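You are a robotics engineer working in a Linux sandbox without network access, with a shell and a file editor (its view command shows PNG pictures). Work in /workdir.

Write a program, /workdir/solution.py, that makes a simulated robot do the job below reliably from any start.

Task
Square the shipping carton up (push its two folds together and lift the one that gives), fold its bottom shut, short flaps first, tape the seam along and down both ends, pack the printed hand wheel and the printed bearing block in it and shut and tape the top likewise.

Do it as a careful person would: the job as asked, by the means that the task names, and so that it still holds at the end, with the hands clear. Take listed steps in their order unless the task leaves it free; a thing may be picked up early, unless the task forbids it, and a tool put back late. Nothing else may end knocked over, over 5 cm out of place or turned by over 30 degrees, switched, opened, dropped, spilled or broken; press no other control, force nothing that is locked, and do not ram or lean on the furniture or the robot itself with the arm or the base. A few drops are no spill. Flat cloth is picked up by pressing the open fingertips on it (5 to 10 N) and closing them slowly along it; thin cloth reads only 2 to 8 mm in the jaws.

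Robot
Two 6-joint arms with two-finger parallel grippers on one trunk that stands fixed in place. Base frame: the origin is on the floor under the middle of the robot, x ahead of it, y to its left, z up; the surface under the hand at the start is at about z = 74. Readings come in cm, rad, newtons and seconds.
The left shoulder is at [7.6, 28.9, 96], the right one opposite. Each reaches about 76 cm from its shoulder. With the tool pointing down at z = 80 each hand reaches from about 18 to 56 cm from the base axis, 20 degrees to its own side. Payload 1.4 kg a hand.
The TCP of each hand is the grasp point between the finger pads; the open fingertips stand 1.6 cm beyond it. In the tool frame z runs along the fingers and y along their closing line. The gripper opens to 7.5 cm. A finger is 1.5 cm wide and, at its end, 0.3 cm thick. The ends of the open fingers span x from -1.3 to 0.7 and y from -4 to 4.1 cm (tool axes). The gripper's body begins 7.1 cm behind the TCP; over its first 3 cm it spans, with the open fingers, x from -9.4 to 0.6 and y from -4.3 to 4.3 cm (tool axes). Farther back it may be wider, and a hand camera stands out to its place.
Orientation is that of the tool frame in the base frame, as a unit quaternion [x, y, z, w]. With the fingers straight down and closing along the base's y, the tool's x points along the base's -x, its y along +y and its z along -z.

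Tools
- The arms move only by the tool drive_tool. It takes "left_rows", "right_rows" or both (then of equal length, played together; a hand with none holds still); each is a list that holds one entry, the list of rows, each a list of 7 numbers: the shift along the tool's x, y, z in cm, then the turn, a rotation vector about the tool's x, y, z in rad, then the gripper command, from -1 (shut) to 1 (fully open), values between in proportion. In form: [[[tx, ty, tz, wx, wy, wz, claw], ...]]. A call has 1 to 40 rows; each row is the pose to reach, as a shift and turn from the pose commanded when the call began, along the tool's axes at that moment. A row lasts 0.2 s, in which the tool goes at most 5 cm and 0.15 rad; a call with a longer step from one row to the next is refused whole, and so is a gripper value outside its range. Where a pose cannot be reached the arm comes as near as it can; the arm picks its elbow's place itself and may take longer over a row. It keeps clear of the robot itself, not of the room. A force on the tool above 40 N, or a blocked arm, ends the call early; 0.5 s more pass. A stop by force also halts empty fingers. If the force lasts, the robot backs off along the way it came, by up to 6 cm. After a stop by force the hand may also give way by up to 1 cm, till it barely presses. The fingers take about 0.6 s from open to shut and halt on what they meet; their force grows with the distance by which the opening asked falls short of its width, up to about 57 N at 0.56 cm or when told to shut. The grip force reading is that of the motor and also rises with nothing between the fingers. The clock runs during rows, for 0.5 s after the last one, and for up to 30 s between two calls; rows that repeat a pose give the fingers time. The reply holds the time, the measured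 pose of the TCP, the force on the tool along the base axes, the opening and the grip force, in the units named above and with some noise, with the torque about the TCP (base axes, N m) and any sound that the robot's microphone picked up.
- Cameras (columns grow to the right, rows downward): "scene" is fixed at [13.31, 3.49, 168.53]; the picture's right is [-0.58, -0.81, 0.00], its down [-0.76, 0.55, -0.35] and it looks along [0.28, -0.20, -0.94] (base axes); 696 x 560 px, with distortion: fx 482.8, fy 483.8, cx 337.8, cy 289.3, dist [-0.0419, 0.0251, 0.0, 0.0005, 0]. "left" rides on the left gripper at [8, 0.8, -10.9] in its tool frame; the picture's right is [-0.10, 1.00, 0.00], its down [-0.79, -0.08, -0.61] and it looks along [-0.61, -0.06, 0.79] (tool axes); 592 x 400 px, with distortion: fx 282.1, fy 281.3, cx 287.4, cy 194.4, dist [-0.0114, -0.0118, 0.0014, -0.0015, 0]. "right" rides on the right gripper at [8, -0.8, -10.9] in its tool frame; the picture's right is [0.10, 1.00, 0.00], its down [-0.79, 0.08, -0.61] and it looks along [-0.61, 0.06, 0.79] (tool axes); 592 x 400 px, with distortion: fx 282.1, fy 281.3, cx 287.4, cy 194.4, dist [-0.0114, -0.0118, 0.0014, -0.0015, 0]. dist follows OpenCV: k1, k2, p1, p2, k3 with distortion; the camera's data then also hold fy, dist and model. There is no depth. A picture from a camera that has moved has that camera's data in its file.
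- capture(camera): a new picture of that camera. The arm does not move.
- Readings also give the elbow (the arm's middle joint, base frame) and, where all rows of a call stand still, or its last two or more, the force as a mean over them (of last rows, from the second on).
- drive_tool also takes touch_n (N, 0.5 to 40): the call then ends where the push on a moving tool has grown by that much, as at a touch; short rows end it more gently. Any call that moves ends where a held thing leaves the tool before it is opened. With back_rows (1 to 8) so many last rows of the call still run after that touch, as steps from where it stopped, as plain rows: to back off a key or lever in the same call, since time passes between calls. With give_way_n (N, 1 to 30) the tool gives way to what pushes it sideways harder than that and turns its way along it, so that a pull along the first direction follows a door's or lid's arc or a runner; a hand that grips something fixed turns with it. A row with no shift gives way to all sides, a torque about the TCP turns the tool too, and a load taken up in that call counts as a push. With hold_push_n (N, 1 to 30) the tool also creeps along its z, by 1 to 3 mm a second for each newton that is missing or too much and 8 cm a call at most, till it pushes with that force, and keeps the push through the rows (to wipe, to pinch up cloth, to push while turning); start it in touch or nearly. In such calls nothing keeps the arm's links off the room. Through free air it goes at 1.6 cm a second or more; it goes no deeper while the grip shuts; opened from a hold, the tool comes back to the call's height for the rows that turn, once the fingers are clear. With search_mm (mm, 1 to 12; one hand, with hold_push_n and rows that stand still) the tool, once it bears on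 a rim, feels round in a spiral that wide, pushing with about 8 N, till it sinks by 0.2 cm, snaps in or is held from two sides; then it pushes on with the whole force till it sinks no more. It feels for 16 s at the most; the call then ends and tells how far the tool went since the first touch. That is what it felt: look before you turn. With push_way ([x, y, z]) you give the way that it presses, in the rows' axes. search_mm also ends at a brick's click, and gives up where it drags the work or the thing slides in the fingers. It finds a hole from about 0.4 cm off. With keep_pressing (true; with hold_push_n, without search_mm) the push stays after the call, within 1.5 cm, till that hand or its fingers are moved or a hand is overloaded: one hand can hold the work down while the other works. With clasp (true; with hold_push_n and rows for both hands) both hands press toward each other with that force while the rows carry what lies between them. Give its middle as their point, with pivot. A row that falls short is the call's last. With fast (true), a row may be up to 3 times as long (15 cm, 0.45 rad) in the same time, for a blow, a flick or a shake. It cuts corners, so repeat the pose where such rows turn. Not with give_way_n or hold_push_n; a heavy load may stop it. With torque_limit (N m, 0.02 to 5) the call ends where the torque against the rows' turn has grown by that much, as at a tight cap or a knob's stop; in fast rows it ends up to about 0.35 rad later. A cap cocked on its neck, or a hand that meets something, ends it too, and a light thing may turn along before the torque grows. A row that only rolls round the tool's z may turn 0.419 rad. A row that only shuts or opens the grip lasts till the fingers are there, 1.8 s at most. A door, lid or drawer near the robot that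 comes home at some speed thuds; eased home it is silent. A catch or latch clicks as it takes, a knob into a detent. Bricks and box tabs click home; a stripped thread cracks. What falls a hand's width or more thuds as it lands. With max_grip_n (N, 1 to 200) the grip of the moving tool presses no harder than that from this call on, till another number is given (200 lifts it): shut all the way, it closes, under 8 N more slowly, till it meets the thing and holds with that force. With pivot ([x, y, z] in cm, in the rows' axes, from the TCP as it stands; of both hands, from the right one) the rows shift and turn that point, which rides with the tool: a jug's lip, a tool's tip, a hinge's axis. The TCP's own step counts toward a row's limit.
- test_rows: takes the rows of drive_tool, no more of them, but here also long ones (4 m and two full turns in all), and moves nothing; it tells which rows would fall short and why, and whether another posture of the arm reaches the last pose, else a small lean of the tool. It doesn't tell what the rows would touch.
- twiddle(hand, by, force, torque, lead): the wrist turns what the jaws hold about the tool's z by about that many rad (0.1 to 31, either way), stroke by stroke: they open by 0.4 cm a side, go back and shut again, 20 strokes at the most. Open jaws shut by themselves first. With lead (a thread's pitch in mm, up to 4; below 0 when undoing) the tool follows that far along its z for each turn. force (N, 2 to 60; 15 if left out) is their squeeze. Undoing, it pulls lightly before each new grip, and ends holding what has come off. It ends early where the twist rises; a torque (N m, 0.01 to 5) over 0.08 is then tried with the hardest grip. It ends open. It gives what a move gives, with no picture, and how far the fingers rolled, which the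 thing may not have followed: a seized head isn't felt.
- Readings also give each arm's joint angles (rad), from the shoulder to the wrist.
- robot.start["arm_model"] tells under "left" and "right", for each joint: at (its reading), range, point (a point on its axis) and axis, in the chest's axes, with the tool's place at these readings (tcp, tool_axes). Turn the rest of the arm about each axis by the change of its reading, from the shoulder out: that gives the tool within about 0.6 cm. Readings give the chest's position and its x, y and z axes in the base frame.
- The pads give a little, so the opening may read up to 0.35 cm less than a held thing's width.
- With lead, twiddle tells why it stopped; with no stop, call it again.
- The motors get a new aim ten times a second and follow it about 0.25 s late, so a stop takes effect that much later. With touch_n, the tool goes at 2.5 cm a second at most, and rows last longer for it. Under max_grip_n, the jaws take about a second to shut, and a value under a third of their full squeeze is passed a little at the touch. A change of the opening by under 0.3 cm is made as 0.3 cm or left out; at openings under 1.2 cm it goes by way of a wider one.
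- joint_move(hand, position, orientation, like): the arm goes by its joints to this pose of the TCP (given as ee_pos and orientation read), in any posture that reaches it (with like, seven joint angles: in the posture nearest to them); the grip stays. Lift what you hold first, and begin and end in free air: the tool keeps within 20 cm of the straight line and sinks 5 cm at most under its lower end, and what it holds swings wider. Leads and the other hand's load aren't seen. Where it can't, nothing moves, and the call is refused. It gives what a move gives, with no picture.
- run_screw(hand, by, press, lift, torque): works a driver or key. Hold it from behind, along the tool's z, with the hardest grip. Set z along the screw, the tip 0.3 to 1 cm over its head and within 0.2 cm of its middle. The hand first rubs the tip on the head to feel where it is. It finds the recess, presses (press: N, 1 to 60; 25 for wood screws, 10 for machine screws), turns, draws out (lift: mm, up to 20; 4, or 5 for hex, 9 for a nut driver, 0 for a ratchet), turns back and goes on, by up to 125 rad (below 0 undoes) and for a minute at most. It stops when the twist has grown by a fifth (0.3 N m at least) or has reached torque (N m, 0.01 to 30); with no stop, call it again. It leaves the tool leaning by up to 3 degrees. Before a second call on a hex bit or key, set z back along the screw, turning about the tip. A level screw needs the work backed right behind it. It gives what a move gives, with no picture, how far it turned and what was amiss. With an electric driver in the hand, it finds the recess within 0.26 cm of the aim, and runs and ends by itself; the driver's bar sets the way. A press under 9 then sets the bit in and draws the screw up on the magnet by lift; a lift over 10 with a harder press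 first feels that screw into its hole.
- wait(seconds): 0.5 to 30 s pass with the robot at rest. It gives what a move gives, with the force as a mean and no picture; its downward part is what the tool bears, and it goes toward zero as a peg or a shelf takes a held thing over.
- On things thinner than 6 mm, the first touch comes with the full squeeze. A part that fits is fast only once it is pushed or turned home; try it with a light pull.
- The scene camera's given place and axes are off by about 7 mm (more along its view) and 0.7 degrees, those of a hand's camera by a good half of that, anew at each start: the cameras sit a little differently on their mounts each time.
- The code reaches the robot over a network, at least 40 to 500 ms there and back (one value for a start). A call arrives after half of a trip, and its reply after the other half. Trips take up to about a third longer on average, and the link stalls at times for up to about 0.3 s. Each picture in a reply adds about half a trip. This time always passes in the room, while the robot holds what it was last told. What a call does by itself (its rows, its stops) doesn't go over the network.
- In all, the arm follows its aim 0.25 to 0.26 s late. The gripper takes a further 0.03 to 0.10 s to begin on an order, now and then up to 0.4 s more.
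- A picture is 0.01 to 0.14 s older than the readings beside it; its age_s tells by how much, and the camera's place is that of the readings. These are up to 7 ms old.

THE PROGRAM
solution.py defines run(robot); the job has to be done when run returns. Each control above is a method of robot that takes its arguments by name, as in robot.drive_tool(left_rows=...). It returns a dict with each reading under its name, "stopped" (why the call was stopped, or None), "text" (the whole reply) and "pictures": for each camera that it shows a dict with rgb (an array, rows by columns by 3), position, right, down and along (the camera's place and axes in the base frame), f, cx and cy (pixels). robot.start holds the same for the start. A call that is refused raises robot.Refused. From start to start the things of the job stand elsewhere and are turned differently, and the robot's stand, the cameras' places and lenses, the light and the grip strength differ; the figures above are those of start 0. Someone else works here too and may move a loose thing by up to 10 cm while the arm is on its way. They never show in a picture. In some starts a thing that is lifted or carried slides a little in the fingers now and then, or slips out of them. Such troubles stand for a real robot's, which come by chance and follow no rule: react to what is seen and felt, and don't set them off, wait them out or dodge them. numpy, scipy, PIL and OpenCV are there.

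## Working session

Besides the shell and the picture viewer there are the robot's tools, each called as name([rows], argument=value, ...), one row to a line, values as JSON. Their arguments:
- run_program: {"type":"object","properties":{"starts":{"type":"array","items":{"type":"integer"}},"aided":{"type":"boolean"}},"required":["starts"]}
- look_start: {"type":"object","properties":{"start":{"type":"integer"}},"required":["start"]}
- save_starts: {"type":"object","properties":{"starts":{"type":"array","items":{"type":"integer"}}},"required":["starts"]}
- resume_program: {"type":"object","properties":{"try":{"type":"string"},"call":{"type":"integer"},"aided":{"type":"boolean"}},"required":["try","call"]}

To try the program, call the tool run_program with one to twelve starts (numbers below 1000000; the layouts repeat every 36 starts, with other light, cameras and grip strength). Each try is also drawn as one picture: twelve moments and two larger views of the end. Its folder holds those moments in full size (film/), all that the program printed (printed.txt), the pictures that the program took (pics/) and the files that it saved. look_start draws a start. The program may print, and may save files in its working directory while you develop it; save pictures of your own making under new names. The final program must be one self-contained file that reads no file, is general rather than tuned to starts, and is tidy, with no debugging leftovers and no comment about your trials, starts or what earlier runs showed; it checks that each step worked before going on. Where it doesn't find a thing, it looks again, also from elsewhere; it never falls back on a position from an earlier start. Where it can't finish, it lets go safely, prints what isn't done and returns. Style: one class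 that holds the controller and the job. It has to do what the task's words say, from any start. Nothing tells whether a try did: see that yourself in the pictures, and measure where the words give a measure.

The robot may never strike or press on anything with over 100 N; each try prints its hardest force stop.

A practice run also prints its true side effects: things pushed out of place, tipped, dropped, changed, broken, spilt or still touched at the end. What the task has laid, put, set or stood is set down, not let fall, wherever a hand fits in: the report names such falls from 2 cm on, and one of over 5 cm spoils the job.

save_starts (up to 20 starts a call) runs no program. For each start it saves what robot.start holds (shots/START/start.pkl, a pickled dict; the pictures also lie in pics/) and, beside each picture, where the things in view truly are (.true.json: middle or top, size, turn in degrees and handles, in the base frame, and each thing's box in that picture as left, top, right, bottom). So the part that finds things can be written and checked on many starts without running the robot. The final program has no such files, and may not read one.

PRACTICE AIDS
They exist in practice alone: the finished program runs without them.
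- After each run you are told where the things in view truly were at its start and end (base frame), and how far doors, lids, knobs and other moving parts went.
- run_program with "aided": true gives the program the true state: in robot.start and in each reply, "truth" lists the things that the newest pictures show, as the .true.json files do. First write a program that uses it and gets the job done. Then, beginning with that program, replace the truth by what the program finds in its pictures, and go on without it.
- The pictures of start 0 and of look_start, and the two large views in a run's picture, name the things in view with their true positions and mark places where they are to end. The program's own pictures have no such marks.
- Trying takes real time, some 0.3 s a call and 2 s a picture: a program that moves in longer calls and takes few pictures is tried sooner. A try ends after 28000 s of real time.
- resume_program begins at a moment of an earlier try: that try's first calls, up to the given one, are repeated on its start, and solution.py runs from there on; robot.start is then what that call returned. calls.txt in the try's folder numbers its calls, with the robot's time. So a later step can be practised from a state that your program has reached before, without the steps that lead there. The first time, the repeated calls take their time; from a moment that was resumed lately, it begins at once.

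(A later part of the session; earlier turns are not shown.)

```bash
cd /workdir; cat src/4_steps.py
```

```text
    # ---------------------------------------------------------------- the wheel and the block

    def grasps(self, name, thing, most_tilt=50):
        """Poses from which to take a part, the most upright first."""
        found = []
        yaws = [(thing.yaw + flip + skew, abs(skew)) for flip in (0, 180) for skew in (0, -20, 20)]
        for (yaw, skew), pitch, roll, along in product(
                yaws if name == "block" else [(yaw, 0) for yaw in range(-150, 151, 15)],
                (0, 15, -15, 30, -30, 40, 48), (0, 12, -12), (0, -2.2) if name == "block" else (0,)):
            tilt = np.hypot(pitch, roll)
            if tilt <= most_tilt:
                place = thing.centre * V(1, 1, 0) + (TABLE + 0.9 + abs(roll) / 20) * Z
                place = place + along * heading(thing.yaw) * np.sign(cos(yaw - thing.yaw))
                R = Rz(yaw) @ Ry(-pitch) @ Rx(roll) @ DOWN
                place = place + (R[:, 2] * V(1, 1, 0)) * 0.8
                cost = abs(pitch) + 2 * abs(roll) + skew - 8 * along + (name == "wheel") * abs(yaw) / 30
                found.append((cost, (place - R @ TIP, R)))
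        return [pose for _, pose in sorted(found, key=lambda grasp: grasp[0])]

    def best_grasp(self, name, spot=None, most_tilt=50):
        """The hand and the pose for taking a part, so that it can also be set down at the spot; or None."""
        thing, best = self.things[name], (0, None)
        for pose, hand in product(self.grasps(name, thing, most_tilt), HANDS):
            if inverse(hand, pose)[1] > 0.02:
                ease = self.ease(hand, [pose, self.above(pose)], 7.5, (name, "arm"))
                if spot is not None and ease > best[0]:
                    ease = min(ease, self.placing(hand, name, pose, thing.centre, spot)[0])
                best = max(best, (ease, (hand, pose)), key=lambda option: option[0])
                if ease >= 0.7:
                    break
        return best[1]

    def placing(self, hand, name, pose, middle, spot):
        """Ease and pose for setting a part that is held in this pose down at a spot."""
        radial = azimuth(spot - SHOULDER * V(1, -SIDE[hand], 1)) - azimuth(pose[1][:, 1]) + 90
        options = []
        for off in (0, -25, 25, -50, 50):
            turn = Rz(radial + off)
            down = (spot + 0.2 * Z + turn @ (pose[0] - middle), turn @ pose[1])
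            options.append((self.ease(hand, [down, self.above(down)], 7, (name, "arm")) - abs(off) / 500, down))
        return max(options, key=lambda option: option[0])

    @staticmethod
    def above(pose, height=6):
        return pose[0] + height * unit(Z - pose[1][:, 2]), pose[1]

    def pick(self, name, spot=None):
        """Takes a part. Gives the hand and the part's pose in the tool's axes."""
        for _ in range(4):
            grasp = self.best_grasp(name, spot)
            if grasp is None:
                raise Trouble("the " + name + " is out of reach")
            hand, pose = grasp
            self.give_room(hand)
            self.travel({hand: (*self.above(pose), 7.5)})
            planned = self.things[name]
            thing = self.things[name] = self.see_close(hand, name)
            turned = wrap(thing.yaw - planned.yaw, 180) if name == "block" else 0
            pose = (thing.centre + Rz(turned) @ (pose[0] - planned.centre), Rz(turned) @ pose[1])
            if np.linalg.norm(thing.centre - planned.centre) > 2.5 or abs(turned) > 20 or inverse(hand, pose)[1] < 0:
                continue
            self.follow({hand: [self.above(pose, 4), pose]}, speed=1.5)
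            held = self.grip(0, hand, force=25) > 0.6
            if held:
                del self.things[name]
                middle = pose[1].T @ (thing.centre - pose[0])
                self.load[hand] = np.array([[*middle, SIZE[name][0] / 2.5]])
                self.follow({hand: [self.above(pose)]})
                return hand, (middle, pose[1].T @ Rz(thing.yaw))
            self.follow({hand: [(*pose, 7.5), self.above(pose)]})
        raise Trouble("the " + name + " could not be gripped")

    def give_room(self, hand):
        """Takes the other arm out of this one's way."""
        other = OTHER[hand]
        if SIDE[other] * self.aim[other][0][1] < 35:
            self.travel({other: (V(30, 48 * SIDE[other], 97), Rz(35 * SIDE[other]) @ DOWN)})

    def store(self, name, keep_out):
        """Moves a part to a free place outside these boxes, near to the left hand."""
        spots = np.array([(x, y, TABLE + SIZE[name][2] / 2) for x in np.arange(self.edge + 3.5, 62, 1)
                          for y in np.arange(self.side - 3.5, -35, -1) if x < self.foot - 4 or y > self.end + 6])
        room = np.min([box_distance(spots * V(1, 1, 0) + box[0] * Z, box) - SIZE[name][0] / 2
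                       for box in keep_out + [carton_box(self.carton)]], 0)
        for ball in np.vstack([thing_balls(other, thing) for other, thing in self.things.items() if other != name]):
            room = np.minimum(room, np.linalg.norm(spots - ball[:3], axis=1) - ball[3] - 5)
        far = np.maximum(np.hypot(spots[:, 0] - 6, spots[:, 1] - 30) - 52, 0) + np.maximum(29 - spots[:, 0], 0)
        brink = np.maximum(5.5 - np.minimum(spots[:, 0] - self.edge, self.side - spots[:, 1]), 0)
        way = np.linalg.norm(spots - self.things[name].centre, axis=1)
        spot = spots[np.argmax(np.minimum(room, 2) - 0.25 * far - 0.3 * brink - 0.01 * way)]
        hand, (middle, axes) = self.pick(name, spot)
        held, load = self.aim[hand], self.load[hand]
        self.load[hand] = None
        pose = self.placing(hand, name, held, held[0] + held[1] @ middle, spot)[1]
        self.load[hand] = load
        self.travel({hand: self.above(pose)}, speed=3)
        self.follow({hand: [pose]}, speed=1.2)
        self.let_go(hand, name)
        self.things[name] = Thing(spot, azimuth(pose[1] @ axes[:, 0]))
        self.follow({hand: [self.above(pose)]}, hold=0)

    def let_go(self, hand, name):
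        if self.now[hand + "_width"] < 0.6:
            raise Trouble("the " + name + " slipped out")
        self.grip(min(self.now[hand + "_width"] + 1.6, 7.5), hand)
        self.load[hand] = None

    def clear_away(self, keep_out):
        """Moves the parts that lie in these boxes."""
        for name in sorted(set(PARTS) & set(self.things), key=lambda part: -self.things[part].centre[1]):
            balls = thing_balls(name, self.things[name])
            if min((box_distance(balls[:, :3] * V(1, 1, 0) + box[0] * Z, box) - balls[:, 3]).min() for box in keep_out) < 0:
                self.store(name, keep_out)

    def pack(self, name):
        """Sets a part on the carton's floor, the block along one long wall and the wheel along the other."""
        if not self.best_grasp(name, most_tilt=33):
            self.store(name, self.work_room())
        hand, (middle, axes) = self.pick(name)
        centre, along = self.carton.centre * V(1, 1, 0), heading(self.long_axis())
        aside = np.cross(Z, along) * (-1 if name == "block" else 1)
        options = []
        for pitch in (0, 8, 15, 21):
            R = leaning(along, pitch)
            tilted = Rot.from_rotvec(np.cross(aside, Z) * np.radians(11)).as_matrix() @ R
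            height = TABLE + 2 * BOARD + 0.3 + np.abs((tilted @ axes)[2]) @ SIZE[name] / 2 - (tilted @ middle)[2]
            place = centre + (0.16 * pitch - 0.2) * along
            poses = [(place + (TABLE + 22) * Z, leaning(along, pitch + 12)), (place + (TABLE + 13) * Z, R),
                     (place + aside * (3.2 if name == "block" else 2.2) + height * Z, tilted)]
            options.append((self.ease(hand, poses, 3.0) - pitch / 100, poses))
        poses = max(options, key=lambda option: option[0])[1]
        self.travel({hand: poses[0]}, speed=3)
        self.follow({hand: poses[1:]}, speed=1.2)
        self.let_go(hand, name)
        self.follow({hand: poses[1::-1]}, hold=0)

    # ---------------------------------------------------------------- the flat carton

    def work_place(self, top):
        """Where the carton stands to be folded and taped."""
        handle = self.gun_pose(self.gun_home, DOWN)[0]
        return V(np.clip(self.edge + 12.5, 39, 47), min(max(-5 if top else -10, handle[1] + 29), self.side - 12), 0)

    def work_yaw(self, top):
        return -21 if top else np.interp(self.work_place(top)[1], (-10, -4), (-20, -13))

    def work_room(self):
        return [(self.work_place(False) + TABLE * Z, Rz(yaw), V(12, 10.5, 9)) for yaw in (0, 45, 90, 135)]

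    def flat_way(self):
        """Places and yaws through which the flat carton slides to where it can be squared."""
        gun = thing_balls("gun", self.things["gun"])
        start, yaw = self.carton.centre, azimuth(self.carton.axes[:, 2])
        x = min(max(42, self.edge + 13), self.foot - 14)
        y = min(max((gun[:, 1] + gun[:, 3]).max() + 25.5, -26), self.side - 21)
        if abs(yaw) < 7 and -2 < start[0] - x < 5 and -1 < start[1] - y < 6:
            return [(start, yaw)]
        end, best = V(x, y, start[2]), (-99, None)
        for bulge in product((0, -3, -6, -9), (0, 3, 6)):
            way = [(start + f * (end - start) + sin(180 * f) * V(*bulge, 0), (1 - f) * yaw) for f in np.linspace(0, 1, 9)]
            room = 2.0
            for place, turn in way[1:-1]:
                box = (place + 2.5 * Z, Rz(turn), V(12.4, 18.3, 3))
                room = min(room, (box_distance(gun[:, :3], box) - gun[:, 3]).min(), place[0] - self.edge - 9,
                           self.foot - place[0] - np.abs(box[1][0]) @ box[2])
            best = max(best, (room - 0.1 * np.linalg.norm(bulge), way), key=lambda option: option[0])
        return best[1]

    def make_room(self):
        way = self.flat_way()
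        boxes = [(place, Rz(yaw), V(13.4, 19.3, 3)) for place, yaw in way[1:]]
        fold = (way[-1][0] + Rz(way[-1][1]) @ V(0, 21.5, 0), Rz(way[-1][1]), V(4, 4, 3))
        self.clear_away(boxes + [fold] + self.work_room())

    def slide(self):
        """Presses on the flat carton with both hands and slides it into place."""
        way = self.flat_way()
        if len(way) == 1:
            return
        yaw = way[0][1]
        spot = heading(90 - np.clip(yaw / 2, -45, 45)) * (12 if abs(yaw) > 45 else 15)

        def presses(hand, back, tilt):
            stops = [(way[0], 4, 0), (way[0], 0.5, 0), *[(stop, -0.4, 4) for stop in way], (way[-1], 4, 0)]
            poses = []
            for (place, turn), height, force in stops:
                tip = (place + Rz(turn) @ (SIDE[hand] * spot - back * X)) * V(1, 1, 0)
                R = leaning(unit(tip - V(6, 30 * SIDE[hand], 0)), tilt)
                poses.append((*touching(hand, tip + (TABLE + 0.9 + height) * Z, R, -force * Z), 0))
            return poses
        ways = {hand: max([(self.ease(hand, presses(hand, back, tilt), 0) - back / 30 - tilt / 300, presses(hand, back, tilt))
                           for back, tilt in product((0, 4) if abs(yaw) < 45 else (0,), (15, 28, 40))],
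                          key=lambda option: option[0])[1] for hand in HANDS}
        self.travel({hand: ways[hand][0] for hand in HANDS})
        if self.moved():
            return self.slide()
        self.follow({hand: ways[hand][1:] for hand in HANDS}, speed=1.2)
        self.carton = resting(way[-1][0], LYING, self.carton.shear, self.carton.flaps)
        self.see_carton()

    def fold_grip(self, hand, tilt=35):
        """The tool's axes for pushing on a fold of the lying carton."""
        return Rz(azimuth(self.carton.axes[:, 2])) @ Rx(-SIDE[hand] * tilt) @ Ry(-15) @ DOWN

    def at_fold(self, hand, place, force=(0, 0, 0), tilt=35):
        """The command that puts the shut fingertips at a place beside the lying carton."""
        return (*touching(hand, place, self.fold_grip(hand, tilt), force), 0)

    def set_on_table(self, places):
        """Sets the fingertips on the table at these places. Gives the places at which the hands feel it."""
        self.travel({hand: self.at_fold(hand, places[hand] + 4.5 * Z) for hand in places})
        if self.moved():
            raise Trouble("the carton was moved")
        self.follow({hand: [self.at_fold(hand, places[hand] + up * Z) for up in (1, -0.5)] for hand in places}, speed=0.8)
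        return {hand: places[hand] + Z * (self.tip(hand)[2] - TABLE) for hand in places}

    def open_up(self):
        height = 0.7
        for _ in range(7):
            height += 0.17 if self.open_flat(height) == "stiff" else -0.25
            self.see_carton()
            if self.carton.shear > 30:
                return
        raise Trouble("the carton does not open")

    def open_flat(self, height):
        """Pushes the two folds together, lifts the right one and carries it over the top."""
        left, middle = self.carton.axes[:, 0], self.carton.centre * V(1, 1, 0) + TABLE * Z
        felt = self.set_on_table({hand: middle + SIDE[hand] * (LONG + SHORT + 2) * left for hand in HANDS})
        corner, fold = felt["left"] - 2.2 * left, felt["right"] + height * Z
        self.follow({"left": [self.at_fold("left", place) for place in (felt["left"] + 0.15 * Z, corner + 0.15 * Z, corner)],
                     "right": [self.at_fold("right", fold + way * left) for way in (0, 0.3, 0.6)]}, speed=0.7)
        fold[2] += np.clip(fold[2] - self.tip("right")[2], -0.4, 0.4)
        self.follow({"right": [self.at_fold("right", fold + way * left) for way in (0.9, 3.3)]}, speed=0.6)
        fold += left * ((self.tip("right") - fold) @ left)

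        def arc(angle, force, out=0):
            place = fold + 2 * SHORT * left + (2 * SHORT + out) * (Z * sin(angle) - left * cos(angle))
            return self.at_fold("right", place, force * unit(corner - place))
        self.follow({"right": [arc(0, 5), arc(7, 8), arc(10, 14), arc(10, 16), arc(20, 15), arc(32, 12)]}, speed=0.5, hold=2)
        stiff = (self.tip("right") - fold) @ left < 2
        if stiff:
            ways = {"right": [arc(20, 8), arc(3, 3), arc(2, 0, 2), arc(15, 0, 3)]}
        else:
            self.follow({"right": [arc(45, 6), arc(65, 2), arc(85, 2, -0.8), arc(107, 2, -1.2)],
                         "left": [self.at_fold("left", corner, tilt=tilt) for tilt in (35, 40, 48, 52)]}, speed=1)
            self.wait(25)
            ways = {"right": [arc(85, 0, -0.8), arc(65, 0), arc(52, 0), arc(47, 0, 4)]}
            self.carton = resting(corner - left * (LONG + 4.4), self.carton.axes, 55, self.carton.flaps)
        self.follow(ways, speed=1, hold=0)
        self.follow({"left": [self.shifted("left", 3 * left + 4 * Z)]}, hold=0)
        return "stiff" if stiff else "gave"

    def stand_up(self):
        """Takes the lying carton by its uppermost bottom flap and stands it on its top flaps."""
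        carton, options = self.carton, []
        yaw, end = azimuth(carton.axes[:, 2]), np.minimum(self.work_place(False), V(45, 99, 0))
        deep = 2 * SHORT * sin(carton.shear)
        for hand, aside, steep, flat in product(HANDS[::-1], (3, 0), (80, 74), (14, 22, 30)):
            def hold(hinge, pitch, turn, width=0.0, back=0):
                R = Rz(turn) @ Ry(min(pitch, steep)) @ frame(X, SIDE[hand] * Y)
                return hinge - (5.1 + back) * R[:, 2], R, width
            first = carton.centre + carton.axes @ V(SIDE[hand] * aside - 2, deep / 2, -WALL)
            last = end + V(deep / 2, SIDE[hand] * aside - 2, 0)
            way = [hold(first - 5 * carton.axes[:, 2] + Z, flat + 4, yaw, 5.6), hold(first, flat, yaw, 5.6)]
            for share, tipped, pitch in ((0.1, 14, flat + 8), (0.35, 32, flat + 22), (0.55, 48, 52), (0.75, 70, 72), (0.87, 81, 76),
                                         (1, 90, 78), (1, 90, 80)):
                height = TABLE + 0.1 + deep * cos(tipped) + (FLAP + 2 * WALL) * sin(tipped)
                way.append(hold((first + share * (last - first)) * V(1, 1, 0) + height * Z, pitch, yaw * (1 - share)))
            way += [hold(last, 76, 0, 4.5, 3), hold(last, 66, 0, 4.5, 5.5)]
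            options.append((self.ease(hand, way, 4.5) - flat / 200, hand, way))
        _, hand, way = max(options, key=lambda option: option[0])
        self.give_room(hand)
        self.travel({hand: way[0]})
        if self.moved():
            return self.stand_up()
        self.follow({hand: way[1:2]})
        self.pinch(hand)
        self.follow({hand: way[2:-2]}, speed=1.2, turn=0.08)
        self.grip(4.5, hand)
        self.follow({hand: way[-2:]}, speed=1.5, hold=0)
        self.carton = resting(end, Rz(90) @ BOTTOM_UP, carton.shear, carton.flaps)
        self.see_carton()

    def pinch(self, *hands):
        if self.grip(0, *hands, force=30) < 0.12:
            self.grip(5, *hands)
            self.follow({hand: [self.above(self.aim[hand])] for hand in hands}, hold=0)
            raise Trouble("the fingers missed the flap")

    # ---------------------------------------------------------------- the standing carton

    def long_axis(self, near=0):
        return near + wrap(azimuth(self.carton.axes[:, 0]) - near, 180)

    def rim(self):
        """The middle of the carton's upper end, level with the hinges of the long flaps."""
        return self.carton.centre + WALL * Z

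    def top_is_up(self):
        return self.carton.axes[2, 2] > 0.5

    def set_flaps(self, long, angle):
        flaps = self.carton.flaps.copy()
        flaps[2 * self.top_is_up() + long] = angle
        self.carton = self.carton._replace(flaps=flaps)

    def turn(self, place, yaw):
        """Takes the standing carton by a long flap and sets it at this place, with its long axis along this yaw."""
        start, options = self.rim(), []
        shift = (place - start) * V(1, 1, 0)
        least = wrap(yaw - self.long_axis(), 180)
        if abs(least) < 6 and np.linalg.norm(shift) < 2:
            return
        for twist, hand, wall, lean, tilt in product([least] + [least - np.sign(least) * 180] * int(abs(least) > 50),
                                                     HANDS[::-1], (1, -1), (1, -1), (25, 12, 38)):
            along = heading(self.long_axis())
            R = leaning(lean * along, tilt)
            spot = wall * SHORT * np.cross(Z, along) - 2 * lean * along + 6.2 * Z
            way = [(start + spot + 4.5 * Z - 2 * lean * along, R, 4.9), (start + spot, R, 4.9)]
            way += [(start + f * shift + Rz(f * twist) @ spot + min(1, 8 * f, 8 - 8 * f) * Z, Rz(f * twist) @ R, 0)
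                    for f in np.linspace(0.1, 1, 10)]
            way.append((way[-1][0] + 4.2 * Z - Rz(twist) @ along * 2 * lean, way[-1][1], 4.9))
            options.append((self.ease(hand, way, 4.9) - abs(twist) / 1000 - abs(tilt - 25) / 200, hand, way, twist))
        _, hand, way, twist = max(options, key=lambda option: option[0])
        self.give_room(hand)
        self.travel({hand: way[0]})
        if self.moved():
            return self.turn(place, yaw)
        self.follow({hand: way[1:2]}, speed=1.5)
        self.pinch(hand)
        self.follow({hand: way[2:-1]}, speed=1.5, turn=0.1, hold=2)
        self.grip(4.9, hand)
        self.follow({hand: way[-1:]}, speed=1.5, hold=0)
        self.carton = self.carton._replace(centre=self.carton.centre + shift, axes=Rz(twist) @ self.carton.axes)
        self.see_carton()

    def square(self):
        """Bends the creases of the standing carton past square until it keeps square by itself."""
        over, seconds, release = 133, 45, 91
        for _ in range(5):
            self.twist(over, seconds, release)
            off = self.carton.shear - 90
            if abs(off) < 4.5:
                return
            over, seconds, release = 133 if off < 0 else 55, np.clip(3 * abs(off) - 10, 1, 58), release - np.clip(off, -4, 4)
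        raise Trouble("the carton does not stay square")

    def twist(self, over, seconds, release):
        """Both hands take the short flaps, hold the walls at one angle for a time and let them go at another."""
        start, yaw, shear = self.rim(), self.long_axis(90), self.carton.shear
        shift = (self.work_place(False) - start) * V(1, 1, 0)
        stops = [(0, shear, 4.5, 6), (0, shear, 0, 6), *[(f, shear + f * (over - shear), 0.5, 0) for f in np.linspace(0, 1, 6)],
                 (1, (over + release) / 2, 0.5, 0), (1, release, 0, 0), (1, release, 4.2, 4.5)]

        def grips(hand, tilt):
            poses = []
            for share, angle, lift, width in stops:
                turn = yaw + share * (90 - yaw)
                wall = heading(turn + angle - 180)
                place = start + share * shift + SIDE[hand] * LONG * heading(turn) + (5.8 + lift) * Z - (1 + lift / 2.5) * wall
                poses.append((place, leaning(wall, tilt), width))
            return poses
        ways = {hand: max((grips(hand, tilt) for tilt in (20, 10, 30, 40)), key=lambda poses: self.ease(hand, poses, 4.5))
                for hand in HANDS}
        self.travel({hand: ways[hand][0] for hand in HANDS})
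        if self.moved():
            return self.twist(over, seconds, release)
        self.follow({hand: ways[hand][1:2] for hand in HANDS}, speed=1.5)
        self.pinch(*HANDS)
        self.follow({hand: ways[hand][2:-3] for hand in HANDS}, speed=1.2, turn=0.1)
        for _ in range(2):
            self.wait(seconds / 2)
        self.follow({hand: ways[hand][-3:-1] for hand in HANDS}, speed=1.2, turn=0.1, hold=2)
        self.grip(4.5, *HANDS)
        self.follow({hand: ways[hand][-1:] for hand in HANDS}, speed=1.5, hold=0)
        self.carton = resting(start + shift, Rz(90) @ BOTTOM_UP, 90, self.carton.flaps)
        self.see_carton()

    def fold(self, long):
        """Both hands fold a pair of flaps in from the sides, so that the pushes cancel."""
        outward = heading(self.long_axis(0) + 90 if long else self.long_axis(90))
        rim = self.rim() - (0 if long else 0.4) * Z

        def stop(hand, angle, radius, tilt, moment, gap=0.6):
            inward = -SIDE[hand] * outward
            normal = inward * cos(angle) - Z * sin(angle)
            place = rim - inward * (SHORT if long else LONG) + radius * (inward * sin(angle) + Z * cos(angle)) - gap * normal
            R = Rot.from_rotvec(np.radians(skew[hand]) * -Y).as_matrix() @ leaning(inward, tilt)
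            return (*touching(hand, place, R, normal * moment / radius), 1.5)
        if long:
            stops = [(0, 5.8, 52, 0, 4), (0, 5.8, 52, 0, 1), (10, 5.8, 52, 8), (25, 5.6, 52, 16), (45, 5.2, 52, 24),
                     (60, 5, 52, 26), (75, 4.8, 52, 27), (90, 4.6, 52, 29)]
            back = [(75, 4.8, 52, 16), (60, 5, 52, 8), (40, 5.3, 52, 0), (20, 5.5, 52, 0, 3)]
        else:
            stops = [(0, 5.8, 50, 0, 4), (0, 5.8, 50, 0, 1), (10, 5.8, 50, 6), (25, 5.8, 50, 12), (45, 5.6, 45, 18),
                     (60, 5.3, 40, 19), (75, 5, 35, 20), (90, 4.5, 32, 21), (105, 4.2, 30, 22), (120, 4, 27, 22),
                     (135, 4, 25, 24), (145, 4, 23, 24)]
            back = [(135, 4, 25, 8), (110, 4.3, 28, 4), (90, 4.5, 32, 0), (60, 5, 40, 0), (30, 5.5, 45, 0, 3)]
        skew = {}
        for hand in HANDS:
            merits = []
            for skew[hand] in range(0, 41, 8):
                merits.append((self.ease(hand, [stop(hand, *s) for s in stops + back], 1.5) - skew[hand] / 200, skew[hand]))
            skew[hand] = max(merits)[1]
        self.travel({hand: stop(hand, *stops[0]) for hand in HANDS})
        if self.moved():
            return self.fold(long)
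        self.follow({hand: [stop(hand, *s) for s in stops[1:]] for hand in HANDS}, speed=1)
        self.wait(25 if long else 4)
        self.follow({hand: [stop(hand, *s) for s in back] for hand in HANDS}, speed=1.2, hold=0)
        self.set_flaps(long, 53 if long else 90)
        self.see_carton()

    def tumble(self):
        """Clasps the long walls and tips the carton a quarter turn away from the robot."""
        carton = self.carton
        yaw, last = wrap(azimuth(carton.axes[:, 1]) - 90, 180), abs(carton.axes[2, 2]) < 0.5
        end = V(np.clip(self.edge + 10, 39, 44), max(self.work_place(False)[1], -9), 0)
        end = self.pack_place() if last else end
        stops = [(0, 0, 4, 0, 0), (0, 0, 1, 0, 0), (0, 0, 0, 5, 0), (0, 0, 0, 5, 2)]
        stops += [(min(0.4 + 1.5 * f, 1), f, 0, 5, 2) for f in np.linspace(0, 1, 7)]
        stops += [(1, 1, 0, 5, -0.1), (1, 1, 1, 0, 0), (1, 1, 4, 0, 0)]

        def turned(moved, tipped):
            axes = Rz(yaw + moved * (-10 - yaw)) @ Ry(90 * tipped) @ Rz(-yaw) @ carton.axes
            return resting(carton.centre + moved * (end - carton.centre), axes, 90, carton.flaps)

        def clasps(hand, pitch, slants):
            poses = []
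            for moved, tipped, gap, force, lift in stops:
                slant, way = np.interp(tipped, (0, 1), slants), yaw + moved * (-10 - yaw)
                outward = SIDE[hand] * heading(90 + way)
                R = Rz(way) @ Ry(pitch + 90 * tipped) @ Rz(-SIDE[hand] * slant) @ frame(X, -SIDE[hand] * Y)
                place = turned(moved, tipped).centre + outward * (SHORT + BOARD / 2 + gap) + lift * Z
                poses.append((*touching(hand, place, R, 0.5 * Z * (lift > 0) - force * outward, V(0.6, 0, 1.6)), 5.2))
            return poses
        ways = {}
        for hand in HANDS:
            options = [clasps(hand, pitch, slants) for pitch in (25, 40, 10, 50) for slants in product((55, 45, 68), repeat=2)]
            ways[hand] = max(options, key=lambda poses: self.ease(hand, poses, 5.2))
        self.travel({hand: ways[hand][0] for hand in HANDS})
        if self.moved():
            return self.tumble()
        self.follow({hand: ways[hand][1:3] for hand in HANDS}, speed=0.8)
        self.follow({hand: ways[hand][3:-2] for hand in HANDS}, speed=1, turn=0.08)
        self.follow({hand: ways[hand][-2:] for hand in HANDS}, speed=0.8, hold=0)
        self.carton = turned(1, 1)
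        self.see_carton()

    def pack_place(self):
        x = np.clip(self.edge + 9.5, 38.5, 45)
        return V(x, max(self.work_place(False)[1], np.interp(x, (38, 45), (-8, -3))), 0)
```

```bash
cd /workdir; cat src/5_tape.py; cat dev/devx.py dev/build.py dev/lg.py dev/film.py dev/env.py dev/ed.py
```

```text
    # ---------------------------------------------------------------- the tape gun

    def gun_pose(self, gun, hold, grip=GUN_GRIP):
        return gun.centre + Rz(gun.yaw) @ grip, Rz(gun.yaw) @ hold

    def taping_ease(self, gun):
        """How well the right hand can take the gun for taping as it lies."""
        pose = self.gun_pose(gun, GUN_HOLD)
        return self.ease("right", [pose, self.above(pose, 8)], 5.2, ("gun", "arm"))

    def take_gun(self, hold, grip=GUN_GRIP):
        for _ in range(4):
            planned = self.things["gun"]
            self.travel({"right": (*self.above(self.gun_pose(planned, hold, grip), 8), 6.5)})
            gun = self.things["gun"] = self.see_close("right", "gun")
            if np.linalg.norm(gun.centre - planned.centre) > 2.5:
                raise Trouble("the gun was moved")
            pose = self.gun_pose(gun, hold, grip)
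            self.follow({"right": [self.above(pose, 5), pose]}, speed=1.5)
            if 1.5 < self.grip(0, "right") < 3.2:
                del self.things["gun"]
                self.load["right"] = np.column_stack([(GUN_BALLS[:, :3] - grip) @ hold, GUN_BALLS[:, 3]])
                return gun
            self.follow({"right": [(*pose, 6.5), self.above(pose, 8)]})
        raise Trouble("the gun could not be gripped")

    def carrying(self, pose, hold, grip, share=1.0):
        return pushing("right", pose, ((GUN_MIDDLE - grip) @ hold, share * GUN_WEIGHT * Z))

    def set_gun_down(self, gun, hold, grip=GUN_GRIP):
        pose = self.gun_pose(gun, hold, grip)
        self.follow({"right": [self.carrying((pose[0] + 0.6 * Z, pose[1]), hold, grip), pose]}, speed=1)
        self.let_go("right", "gun")
        self.things["gun"] = gun
        self.follow({"right": [self.above(pose, 8)]}, hold=0)

    def swivel_gun(self, goal):
        """Takes the gun from its handle's end and lays it at the goal."""
        gun, options = self.things["gun"], []
        for pitch, back in product((0, 12, 24, 36), (0, 2.5)):
            hold, grip = Ry(-pitch) @ DOWN, GUN_GRIP - back * X
            poses = [self.gun_pose(place, hold, grip) for place in (gun, goal)]
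            ease = self.ease("right", poses + [self.above(pose, 8) for pose in poses], 5.2, ("gun", "arm"))
            options.append((ease - pitch / 200 - back / 10, hold, grip))
        _, hold, grip = max(options, key=lambda option: option[0])
        gun = self.take_gun(hold, grip)
        first, last = (self.gun_pose(place, hold, grip) for place in (gun, goal))
        self.follow({"right": [self.carrying((p + 2 * Z, R), hold, grip) for p, R in
                               (first, between(first, last, 0.5), last)]}, speed=1.2, turn=0.09, hold=0)
        self.set_gun_down(goal, hold, grip)

    def ready_gun(self):
        """Lays the gun so that the hand gets the grip that taping needs."""
        gun = self.things["gun"]
        if self.taping_ease(gun) > 0.5:
            return
        handle, options = gun.centre + Rz(gun.yaw) @ GUN_GRIP, []
        handle[0] = min(handle[0], max(self.edge + 11, 33))
        for yaw in range(20, 85, 5):
            goal = Thing(handle - Rz(yaw) @ GUN_GRIP, yaw)
            options.append((self.taping_ease(goal) - yaw / 1000, goal))
        self.swivel_gun(max(options, key=lambda option: option[0])[1])

    def put_gun_back(self):
        self.swivel_gun(self.gun_home)

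    # ---------------------------------------------------------------- taping

    def seam_axes(self):
        """Axes along the seam away from the robot, to its left and up."""
        return Rz(self.long_axis())

    def roller_command(self, place, pitch, force=(0, 0, 0)):
        """The command that puts the gun's roller at a place; place and force are in the seam's axes."""
        seam = self.seam_axes()
        gun = seam @ Ry(pitch) @ Rx(90)
        pose = (self.rim() + BOARD / 2 * Z + seam @ place + gun @ (GUN_GRIP - ROLLER), gun @ GUN_HOLD)
        return pushing("right", pose, ((GUN_MIDDLE - GUN_GRIP) @ GUN_HOLD, GUN_WEIGHT * Z),
                       ((ROLLER - GUN_GRIP) @ GUN_HOLD, seam @ force))

    def roller(self):
        """Where the readings put the roller, in the seam's axes."""
        p, R = self.pose("right")
        return (p + R @ GUN_HOLD.T @ (ROLLER - GUN_GRIP) - self.rim() - BOARD / 2 * Z) @ self.seam_axes()

    def roll(self, place, pitch, force=(0, 0, 0), steer=(1, 1, 1), tries=1, speed=0.8):
        """Moves the roller and corrects its place along the axes that are steered. Tells whether tape was drawn."""
        drawn = False
        for _ in range(tries):
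            self.follow({"right": [self.roller_command(place + self.trim, pitch, force)]}, speed=speed)
            drawn |= "rip" in self.heard
            error = (place - self.roller()) * steer
            self.trim = np.clip(self.trim + 0.7 * error, -3, 3)
            if np.abs(error).max() < 0.3:
                break
        return drawn

    def feel(self, place, pitch, toward, force):
        """Pushes the gun on a face of the carton that it should meet at this place. Gives how much farther it is."""
        steer = 1 - np.abs(toward)
        for depth in (0, 1.5, 3):
            self.roll(place + depth * toward, pitch, force * toward, steer)
            if (self.roller() - place) @ toward < depth + 0.6:
                return (self.roller() - place) @ toward
        raise Trouble("the gun does not meet the carton")

    def press_seam(self, along, stops, skews):
        """The left hand's commands for bearing on both long flaps: one for each (height, force, opening)."""
        def commands(skew, tilt):
            R = leaning(heading(self.long_axis() + skew), tilt)
            return [(*touching("left", self.rim() + self.seam_axes() @ V(along, 0, BOARD / 2 + height), R, -force * Z,
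                               V(0.6, 0, 1.6)), width) for height, force, width in stops]
        return max((commands(*way) for way in product(skews, (42, 50, 58))), key=lambda poses: self.ease("left", poses))

    def tape(self):
        """Holds the long flaps down and rolls tape up the far wall, along the seam and down the near wall."""
        self.give_room("right")
        rest = self.take_gun(GUN_HOLD)
        self.follow({"right": [self.carrying((self.aim["right"][0] + 7 * Z, self.aim["right"][1]), GUN_HOLD, GUN_GRIP)]},
                    speed=1.2, hold=0)
        for _ in range(3):
            hold = self.press_seam(-3, ((7, 0, 7.5), (4, 0, 7.5), (2, 6, 7), (0, 12, 5)), (-25,))
            self.travel({"left": hold[0]})
            if not self.moved():
                break
        self.follow({"left": hold[1:]}, speed=1)
        anchor = self.press_seam(5, ((5, 0, 1.5), (0.3, 0, 1.5), (0, 10, 1.5)), (-60, -45))
        if self.tip("left")[2] > self.rim()[2] + 2.2:
            raise Trouble("the long flaps don't lie flat")
        self.set_flaps(1, 90)

        self.trim, beside, end = np.zeros(3), -(SHORT + BOARD / 2 + 2.9), LONG + BOARD / 2 + ROLLER_RADIUS
        clear = V(7.5, beside - 2.5, -3)
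        self.travel({"right": self.roller_command(clear, 86)}, speed=2.5)
        aside = self.feel(V(7.5, beside, -3), 86, Y, 2.5)
        self.roll(clear, 86, steer=(1, 0, 1))

        def seam(along, height):
            return V(along, aside, height)
        self.follow({"right": [self.roller_command(V(end + 2.5, beside - 2, -4) + self.trim, 88)]}, hold=0)
        self.roll(seam(end + 2.2, -5.5), 88, tries=2, speed=1.5)
        far = end + self.feel(seam(end, -5.5), 88, -X, 2.5) * -1
        for height in (-5.5, -3.8, -2.1, -0.6):
            self.roll(seam(far, height), 88, V(-4.5, 0, 0), (0, 1, 1))
        self.roll(seam(far + 0.6, -0.4), 88, steer=(0, 1, 0))
        self.roll(seam(far + 0.3, 2.8), 86, tries=2)
        self.roll(seam(far - 2.2, 2.6), 84, tries=2)
        top = ROLLER_RADIUS - self.feel(seam(far - 2.2, ROLLER_RADIUS), 84, -Z, 4)
        for along in np.arange(far - 2.2, far - 2 * end + 2.4, -1.8):
            pitch = np.interp(along, (-9.5, -7, -2, 3, 9), (42, 50, 65, 78, 83))
            if 0.9 <= along < 2.7:
                self.follow({"left": [hold[1][:2], hold[0][:2]]}, speed=1.5, hold=0)
                self.travel({"left": self.shifted("left", self.seam_axes() @ V(-2, 20, 2))})
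            if along < far - 2 * end + 4.2:
                self.travel({"left": anchor[0]})
                self.follow({"left": anchor[1:]}, speed=1)
            self.roll(seam(along, top), pitch, V(-1, 0, -7), (1, 1, 0))
            top = self.roller()[2]
        near = far - 2 * end
        self.roll(seam(near + 2.3, top), 40, V(-1, 0, -5.5), (1, 1, 0), tries=2)
        self.roll(seam(near + 1.5, top), 38, V(-1, 0, -3), (1, 1, 0), tries=2)
        self.roll(seam(near + 0.5, top + 0.5), 36, V(-1, 0, 0), (1, 1, 0), tries=2)
        self.roll(seam(near - 1.8, top), 35, V(-1, 0, 0), tries=2)
        self.roll(seam(near - 1.8, top - 2.6), 35, V(0, 0, -1), tries=3)
        near += self.feel(seam(near, top - 2.6), 35, X, 2.5)
        for depth in (2.6, 4.1, 5.5, 6.8):
            self.roll(seam(near, top - depth), 32 + depth, V(4, 0, -1.5), (0, 1, 1))
        self.roll(seam(near - 2.5, top - 7), 50, steer=(0, 0, 0))
        self.follow({"right": [self.roller_command(seam(near - 3, 8), 60)]}, speed=1.5)
        self.follow({"left": anchor[:1]}, hold=0)
        self.give_room("right")
        pose = self.gun_pose(rest, GUN_HOLD)
        self.travel({"right": self.carrying((pose[0] + 7 * Z, pose[1]), GUN_HOLD, GUN_GRIP)}, speed=2.5)
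        self.set_gun_down(rest, GUN_HOLD)
        self.see_carton()

    # ---------------------------------------------------------------- the job

    def steps(self):
        def shut(top):
            return [("turn", lambda: self.turn(self.work_place(top), 90)) if top else ("square", self.square), ("fold short", lambda: self.fold(0)),
                    ("turn back", lambda: self.turn(self.work_place(top), self.work_yaw(top))), ("fold long", lambda: self.fold(1)),
                    ("ready gun", self.ready_gun), ("tape", self.tape)]
        return [("survey", self.survey), ("make room", self.make_room), ("slide", self.slide), ("open", self.open_up),
                ("stand up", self.stand_up), *shut(False), ("tumble", self.tumble), ("tumble", self.tumble),
                ("pack block", lambda: self.pack("block")), ("pack wheel", lambda: self.pack("wheel")),
                *shut(True), ("put gun back", self.put_gun_back), ("clear", self.look)]

import pickle, base64, time, traceback
from scipy.optimize import least_squares
np.set_printoptions(precision=1, suppress=True, linewidth=200)
NAMES={"block":"printed bearing block","wheel":"printed hand wheel","gun":"red tape gun"}
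class Spy:
    def __init__(s,robot,job): s.r=robot; s.start=robot.start; s.Refused=robot.Refused; s.n=CFG.get("call",0); s.job=job
    def __getattr__(s,k):
        f=getattr(s.r,k)
        def g(**a):
            r=f(**a); s.n+=1; s.job.spy(k,a,r); return r
        return g
def things_of(r):
    t=r.get("truth"); t=t["things"] if isinstance(t,dict) else t
    return {x["name"]:x for x in t or []}
LAST=[2.0]
def true_carton(T,guess):
    obs=[]
    for k,w in enumerate(("front","left","back","right")):
        n="shipping carton"+("" if w=="front" else f" {w} wall")
        if n in T: obs.append((k,0,V(*T[n]["centre"])))
        for e,end in ((-1,"bottom"),(1,"top")):
            n=f"shipping carton {w} {end} flap"
            if n in T: obs.append((k,e,V(*T[n]["pivot"])))
    if len(obs)<5:
        if "shipping carton" not in T or "shipping carton inside" not in T: return None
        f=V(*T["shipping carton"]["centre"]); v=V(*T["shipping carton inside"]["top"])-f; a=-heading(T["shipping carton"]["yaw"])
        if abs(v@a)>1.5: return None
        R=Rot.align_vectors([a,unit(v)],[X,unit(V(0,7.6,-4.2))],weights=[1,5])[0].as_matrix(); sh=LAST[0]
        return Carton(f+SHORT*R@V(-cos(sh),sin(sh),0),R,sh,np.full((2,4),np.nan))
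    ang={w:T.get(f"shipping carton {w} wall",{}).get("now") for w in ("left","right","back")}
    sh=[a if w!="back" else 180-a for w,a in ang.items() if a is not None]
    def res(x,R0):
        R=Rot.from_rotvec(x[3:6]).as_matrix()@R0; d=V(-cos(x[6]),sin(x[6]),0)
        W=[-SHORT*d,LONG*X,SHORT*d,-LONG*X]
        return np.r_[np.concatenate([x[:3]+R@(W[k]+e*(4.8-.4*(k%2))*Z)-p for k,e,p in obs]),[(x[6]-s)*.3 for s in sh]]
    m=np.mean([o[2] for o in obs],0)
    fits=[(least_squares(res,np.r_[m,0,0,0,sh[0] if sh else 90],args=(R0,)),R0) for R0 in ([guess.axes,guess.axes@Rz(180)] if guess else [LYING,Rz(90)@LYING,Rz(-90)@LYING])]
    f,R0=min(fits,key=lambda f:f[0].cost); x=f.x
    fl=np.array([[T.get(f"shipping carton {w} {end} flap",{}).get("now",np.nan) for w in ("left","front","right","back")] for end in ("bottom","top")])
    LAST[0]=x[6]
    return Carton(x[:3],Rot.from_rotvec(x[3:6]).as_matrix()@R0,x[6],fl)
def show(c):
    k=np.argmax(abs(c.axes[2])); tilt=np.degrees(np.arccos(min(1,abs(c.axes[2,k]))))
    return f"c={c.centre} up={'+-'[int(c.axes[2,k]<0)]}{'abt'[k]} yaw={azimuth(c.axes[:,2 if k<2 else 0]):.0f} tilt={tilt:.0f} sh={c.shear:.0f} fl="+"|".join(" ".join("-" if np.isnan(v) else f"{v:.0f}" for v in r) for r in np.reshape(c.flaps,(2,-1)))
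class Dev(Job):
    def __init__(s,robot):
        s.T={}; s.flaps=np.zeros((2,4)); s.tag=""; s.k=0; s.eye=None
        super().__init__(Spy(robot,s)); s.T=things_of(robot.start)
        if CFG.get("state"): s.__dict__.update(pickle.loads(base64.b64decode(CFG["state"])))
        else: s.eye=V(*robot.start["pictures"]["scene"]["position"]); s.T0=s.T
    def spy(s,k,a,r):
        if "truth" in r: s.T=things_of(r)
        line=f"[{s.robot.n}] {k[:5]} t={r.get('time_s')}"
        if k=="drive_tool":
            for h in HANDS:
                if h+"_rows" in a: line+=f" {h[0]}{len(a[h+'_rows'][0])} {V(*r[h+'_ee_pos'])} F{V(*r[h+'_wrist_force'])} w{r[h+'_width']}"
        line+=" "+" ".join(l for l in r["text"].split("\n") if "heard" in l)+(" STOP "+r["stopped"][:120] if r.get("stopped") else "")
        c=true_carton(s.T,s.carton) if s.carton else None
        if c: line+="\n        "+show(c); s.flaps=np.where(np.isnan(c.flaps),s.flaps,c.flaps)
        open("log.txt","a").write(line+"\n")
        if r.get("stopped"): print(line)
    def play(s,rows,**o):
        c=CFG.get("chunk")
        if not c or "travel" in [t.name for t in traceback.extract_stack()[-3:]]: return super().play(rows,**o)
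        for i in range(0,max(map(len,rows.values())),c): super().play({h:r[i:i+c] for h,r in rows.items()},**o)
    def note(s,*a):
        open("log.txt","a").write("  # "+" ".join(map(str,a))+"\n")
    def capture(s,camera):
        p=super().capture(camera)
        if p is not None: pickle.dump(dict(pic=p,truth=s.T,true=(lambda c:c and tuple(c))(true_carton(s.T,s.carton)),flaps=s.flaps,tag=s.tag,k=s.k,q={h:s.joints(h) for h in HANDS},width={h:s.now[h+"_width"] for h in HANDS},load=s.load,carton=s.carton and tuple(s.carton),things={n:tuple(t) for n,t in s.things.items()}),open(f"cap{s.robot.n:03d}_{camera}.pkl","wb"))
        return p
    def true_thing(s,name):
        t=s.T.get(NAMES[name]); return t and Thing(V(*t["centre"]),t["yaw"])
    def roll(s,place,pitch,force=(0,0,0),*a,**k):
        d=super().roll(place,pitch,force,*a,**k); g=s.T.get(NAMES["gun"]); c=true_carton(s.T,s.carton); x=""
        if g and c:
            G=s.pose("right")[1]@GUN_HOLD.T; az=s.long_axis()+wrap(azimuth(c.axes[:,0])-s.long_axis(),180)
            x=(V(*g["centre"])+G@ROLLER-c.centre-4.98*Z)@Rz(az)
        s.note("ROLL",place,round(pitch),V(*force),"read",s.roller(),"true~",x,"trim",s.trim,"RIP" if d else "","SNAP" if "snap" in s.heard else "")
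        return d
    def feel(s,*a):
        r=super().feel(*a); s.note("FEEL",round(r,2)); return r
    def main(s):
        steps=s.steps(); t0=time.time()
        for s.k in range(CFG.get("first",0),min(len(steps),CFG.get("last",99)+1)):
            s.tag=steps[s.k][0]
            pickle.dump((s.robot.n,{k:(tuple(v) if k=="carton" and v else {n:tuple(t) for n,t in v.items()} if k=="things" else tuple(v) if k=="gun_home" else v) for k,v in s.__dict__.items() if k not in ("robot","now","T")}),open(f"state{s.k:02d}.pkl","wb"))
            s.note("STEP",s.k,s.tag)
            try: steps[s.k][1]()
            except Exception as e:
                tb=traceback.extract_tb(e.__traceback__)
                print(f"FAIL {s.k} {s.tag} call {s.robot.n}: {e!r} @"," > ".join(f"{t.name}:{t.lineno}" for t in tb[1:]))
                if not isinstance(e,Trouble): print(tb[-1].line)
                try: s.capture("scene")
                except Exception: pass
                return False
        print("DONE",s.k,"calls",s.robot.n,"t",s.now["time_s"],"real",round(time.time()-t0)); return True
class Aided(Dev):
    def adopt(s):
        c=true_carton(s.T,s.carton)
        if c is None: raise Trouble("no carton in truth")
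        s.note("SEEN",show(c),"WANT",s.carton and show(s.carton))
        k=np.argmax(abs(c.axes[2])); up=c.axes[:,k]*np.sign(c.axes[2,k])
        R=Rot.align_vectors([Z],[up])[0].as_matrix()@c.axes
        if s.carton is not None:
            if R[:,0]@s.carton.axes[:,0]<0: R=R@Rz(180)
            if abs(R[2]@s.carton.axes[2])<.7 or up[2]<.95: raise Trouble("carton lies otherwise "+show(c))
        s.carton=resting(c.centre,R,c.shear,s.carton.flaps if s.carton else (0,0,0,0))
    def survey(s):
        m=true_carton(s.T0,None); g=None
        s.look(np.array([(x,y,TABLE) for x in (28,45,62) for y in range(-62,26,12)]))
        s.adopt()
        for n in NAMES: s.things[n]=s.true_thing(n) or s.look_gun()
        s.gun_home=s.things["gun"]
        key=min(CFG["edges"],key=lambda k:np.linalg.norm(V(*k)-np.r_[s.things["wheel"].centre[:2],s.things["block"].centre[:2]]))
        s.edge,s.side=CFG["edges"][key]; lf=s.T.get("carton leaflet")
        s.foot=lf["centre"][0]-10.5 if lf else s.edge+37; s.end=lf["centre"][1]+22 if lf else s.side-10
        print("edge",s.edge,"side",s.side,"foot",round(s.foot,1),"gun",s.gun_home)
    def look_gun(s):
        s.travel({"right":(V(45,-52,98),Rz(-25)@leaning(X,0))}); s.capture("right"); return s.true_thing("gun")
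    def see_carton(s): s.look(); s.adopt()
    def moved(s):
        old=s.carton; s.capture("scene")
        if true_carton(s.T,old) is None: return False
        s.adopt()
        m=np.linalg.norm(old.centre-s.carton.centre)>1.5 or apart(old,s.carton)[1]>.1
        if m: print("MOVED carton",s.tag,s.carton.centre-old.centre)
        return m
    def see_close(s,hand,name):
        s.capture(hand); t=s.true_thing(name)
        if t is None: s.capture("scene"); t=s.true_thing(name)
        if t is None: s.note("not seen",name); return s.things[name]
        if np.linalg.norm(t.centre-s.things[name].centre)>1.5: print("MOVED",name,s.tag,t.centre-s.things[name].centre)
        return t
def run(robot):
    job=globals()[CFG.get("cls","Aided")](robot)
    if CFG.get("state"):
        job.carton=job.carton and Carton(*job.carton); LAST[0]=job.carton.shear if job.carton else 2; job.things={n:Thing(*t) for n,t in job.things.items()}
        if hasattr(job,"gun_home"): job.gun_home=Thing(*job.gun_home)
    job.main()
#!/usr/bin/env python3
# build.py [cls=Aided] [last=k] [run=NN first=k]
import sys,glob,pickle,base64; sys.path.insert(0,'/workdir/dev')
from lay import layout
def build(args):
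    cfg={k:(int(v) if v.isdigit() else v) for k,v in (a.split('=') for a in args)}
    E=pickle.load(open('/workdir/dev/edges.pkl','rb')); E.update({4:(23.5,26),12:(30.2,30),17:(25.2,9),28:(24.5,20),33:(19.7,30)})
    cfg['edges']={}
    for s in range(36):
        T=layout(s); cfg['edges'][tuple(T['printed hand wheel']['centre'][:2]+T['printed bearing block']['centre'][:2])]=tuple(map(float,E[s]))
    if 'run' in cfg:
        run=glob.glob(f"/workdir/runs/{cfg['run']:03d}_*")[0]
        n,st=pickle.load(open(f"{run}/state{cfg['first']:02d}.pkl",'rb')); cfg['call']=n; cfg['state']=base64.b64encode(pickle.dumps(st)).decode()
        print("resume",run.split('/')[-1],"call",n)
    src="".join(open(f).read() for f in sorted(glob.glob('/workdir/src/[1-5]*.py')))+"\n"+f"CFG={cfg!r}\n"+open('/workdir/dev/devx.py').read()
    compile(src,'solution.py','exec'); return src
if __name__=="__main__": open('/workdir/solution.py','w').write(build(sys.argv[1:]))
#!/usr/bin/env python3
# lg.py run [start] first last : compact log of steps
import sys,glob,re
a=sys.argv[1:]; r=a[0].split(':'); d=sorted(glob.glob(f"/workdir/runs/{int(r[0]):03d}_start{r[1] if len(r)>1 else '*'}"))[0]
lo,hi=(int(a[1]),int(a[2] if len(a)>2 and a[2].isdigit() else a[1])) if len(a)>1 and a[1].isdigit() else (0,99)
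k=-1; last=None; out=[]
for l in open(d+'/log.txt'):
    l=re.sub(r'\s+',' ',l.strip()).replace('[ ','[').replace(' ]',']').replace('drive ','').replace('. ',' ').replace('.]',']')
    m=re.match(r'# STEP (\d+)',l)
    if m: k=int(m[1])
    if not lo<=k<=hi: continue
    if l.startswith('c=['):
        if l!=last and 'n' not in a: out[-1]+='  | '+l[2:].replace('tilt=0 ','').replace('up=','').replace('fl=','').replace('yaw=','y')
        last=l
    elif 'captu' in l: out.append('cap')
    else: out.append(re.sub(r't=\S+ ','',l).replace(' w0.0',''))
for l in out:
    if l=='cap' or ('n' in a and l[0]!='#' and 'STOP' not in l) or ('r' in a and not (l[0]=='#' or 'STOP' in l)) or ('c' in a and l[0]=='#' and 'STEP' not in l): continue
    print(l[:230])
#!/usr/bin/env python3
# film.py run[:start] idx... : montage of film frames
import sys,glob,cv2,numpy as np
r=sys.argv[1].split(':'); d=sorted(glob.glob(f"/workdir/runs/{int(r[0]):03d}_start{r[1] if len(r)>1 else '*'}"))[0]
fs=sorted(glob.glob(d+'/film/*')); ims=[cv2.imread(fs[int(i)]) if len(i)<3 else cv2.imread(glob.glob(d+f'/pics/{i}_*.png')[0]) for i in sys.argv[2:]]
ims=[cv2.resize(np.clip(i*1.3,0,255).astype('u1'),(640,int(640*i.shape[0]/i.shape[1]))) for i in ims]
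H=max(i.shape[0] for i in ims); ims=[cv2.copyMakeBorder(i,0,H-i.shape[0],0,0,0) for i in ims]
if len(ims)%2 and len(ims)>1: ims.append(ims[0]*0)
cv2.imwrite('/tmp/a.png',np.vstack([np.hstack(ims[i:i+2]) for i in range(0,len(ims),2)]))
import sys,glob,pickle; sys.path.insert(0,'/workdir/dev')
from build import build
exec(compile(build([]),'/tmp/s.py','exec')); open('/tmp/s.py','w').write(build([]))
def rundir(r):
    r=str(r).split(':'); return sorted(glob.glob(f"/workdir/runs/{int(r[0]):03d}_start{r[1] if len(r)>1 else '*'}"))[0]
import re
def sub(f,a,b,n=1):
    f='/workdir/'+f; s=open(f).read(); assert s.count(a)>=1,(f,a); open(f,'w').write(s.replace(a,b) if n==0 else s.replace(a,b,n))
def meth(f,name,new):
    """replace a method (with its decorator) by new text"""
    f='/workdir/'+f; s=open(f).read()
    m=re.search(r"^(    @\w+\n)?    def "+name+r"\(.*?(?=^    def |^    @|^    # ----|^class |^def |\Z)",s,re.S|re.M); assert m,(f,name)
    open(f,'w').write(s[:m.start()]+(new.strip('\n')+"\n\n" if new.strip() else "")+s[m.end():])
```

```bash
cd /workdir; ls runs | tail -12; ls runs/051*/; python3 dev/lg.py 51 | tail -40; cat runs/051*/calls.txt | tail -12
```

```text
042_start0
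042_start22
042_start27
043_start27
044_start27
045_start27
046_start27
047_start27
048_start27
049_start27
050_start27
051_start27
calls.txt
cap018_scene.pkl
cap027_scene.pkl
cap030_scene.pkl
cap035_scene.pkl
film
film.png
log.txt
pics
printed.txt
solution.py
state03.pkl
state04.pkl
# STEP 3 open
[17] l7 [43.8 8.6 79.9] F[1.2 -0.2 -1.1] r7 [41.8 -33.6 79.8] F[0.3 0.6 1.4]  | [43.1 -12.5 74.7] +b y-3 sh=2 0 -0 - 0|0 0 - 0
# SEEN c=[43.1 -12.5 74.7] up=+b yaw=-3 tilsh=2 fl=0 -0 - 0|0 0 - 0 WANT c=[43.1 -12.5 74.5] up=+b yaw=-3 tilsh=2 fl=0 0|0 0
[19] l8 [43.7 8.6 75.8] F[-6 10 19.9] r8 [41.6 -33.3 75.4] F[-2 2.5 6.6]
[20] l9 [43.7 6.5 76.1] F[-0.5 0.4 1.2] r9 [41.5 -33.1 76.3] F[-0.3 0.2 -0.6]  | [43.1 -12.8 74.7] +b y-3 sh=2 0 0 - 0|0 0 - 0
[21] r7 [41.9 -31.3 75.8] F[1.2 -6.5 1.4]  | [43.1 -12.4 74.8] +b y-2 tilt=1 sh=2 0 0 - 0|0 0 - 0
[22] r29 [40.8 -27.1 85.5] F[0.2 -6.1 0.3]  | [42.6 -10 79.7] +b y-4 tilt=1 sh=44 0 0 - -0|0 0 - -0
[23] l20 [44.1 7.2 75.9] F[-0.6 7.2 6.1] r20 [42.6 -11.6 90.4] F[0.6 -0.7 4.9]  | [43.6 -2.7 81.7] +b y-3 tilt=1 sh=109 0 0 - 0|0 0 - -0
[24] wait t=76.6  | [43.6 -2.7 81.7] +b y-3 tilt=1 sh=110 0 0 - 0|0 -0 - 0
[25] r21 [41.7 -29.5 90.4] F[-2.1 0.7 -1]  | [43.2 -9.3 80.8] +b y-3 sh=59 0 0 - 0|0 -0 - 0
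[26] l3 [44 9.8 79.6] F[2.9 -1.2 -2.8]
cap  | [43.2 -9.3 80.8] +b y-3 sh=59 0 0 0 0|0 -0 0 0
# SEEN c=[43.2 -9.3 80.8] up=+b yaw=-3 tilsh=59 fl=0 0 0 0|0 -0 0 0 WANT c=[43.3 -9.5 80.5] up=+b yaw=-3 tilsh=55 fl=0 0|0 0
# STEP 4 stand up
[28] l14 [30.1 47.9 97.1] F[-0.2 -0.8 -0.8]
[29] r22 [28.1 -13.6 89.9] F[0.3 1.1 -0.2] w5.57
# SEEN c=[43.2 -9.3 80.8] up=+b yaw=-3 tilsh=59 fl=0 0 0 0|0 -0 0 0 WANT c=[43.2 -9.3 80.8] up=+b yaw=-3 tilsh=59 fl=0 0|0 0
[31] r4 [33.1 -13.7 88.6] F[0.1 -0.4 1] w5.57
[32] r5 [33.1 -13.7 88.7] F[0.6 0.5 -0.9] w0.31  | [43 -8.8 80.8] +b y-4 tilt=4 sh=52 0 -0 0 -9|0 3 -0 0
[33] r24 [45.1 -14.8 96.9] F[1.3 -1 6.6] w0.28  | [41.1 -9.5 86.9] -t y88 tilt=6 sh=54 0 -0 -4 10|-2 8 -0 0
[34] r5 [45.4 -14.9 97.1] F[0.1 0.2 0.2] w4.51  | [42.1 -9.5 86.9] -t y88 tilt=5 sh=54 0 -0 -1 1|-1 2 -0 0
24 76.6 s wait
25 81.4 s drive_tool
26 82.6 s drive_tool
27 82.7 s capture
28 86.2 s drive_tool
29 91.9 s drive_tool
30 92.0 s capture
31 93.5 s drive_tool
32 97.3 s drive_tool
33 102.7 s drive_tool
34 104.6 s drive_tool
35 104.7 s capture
```

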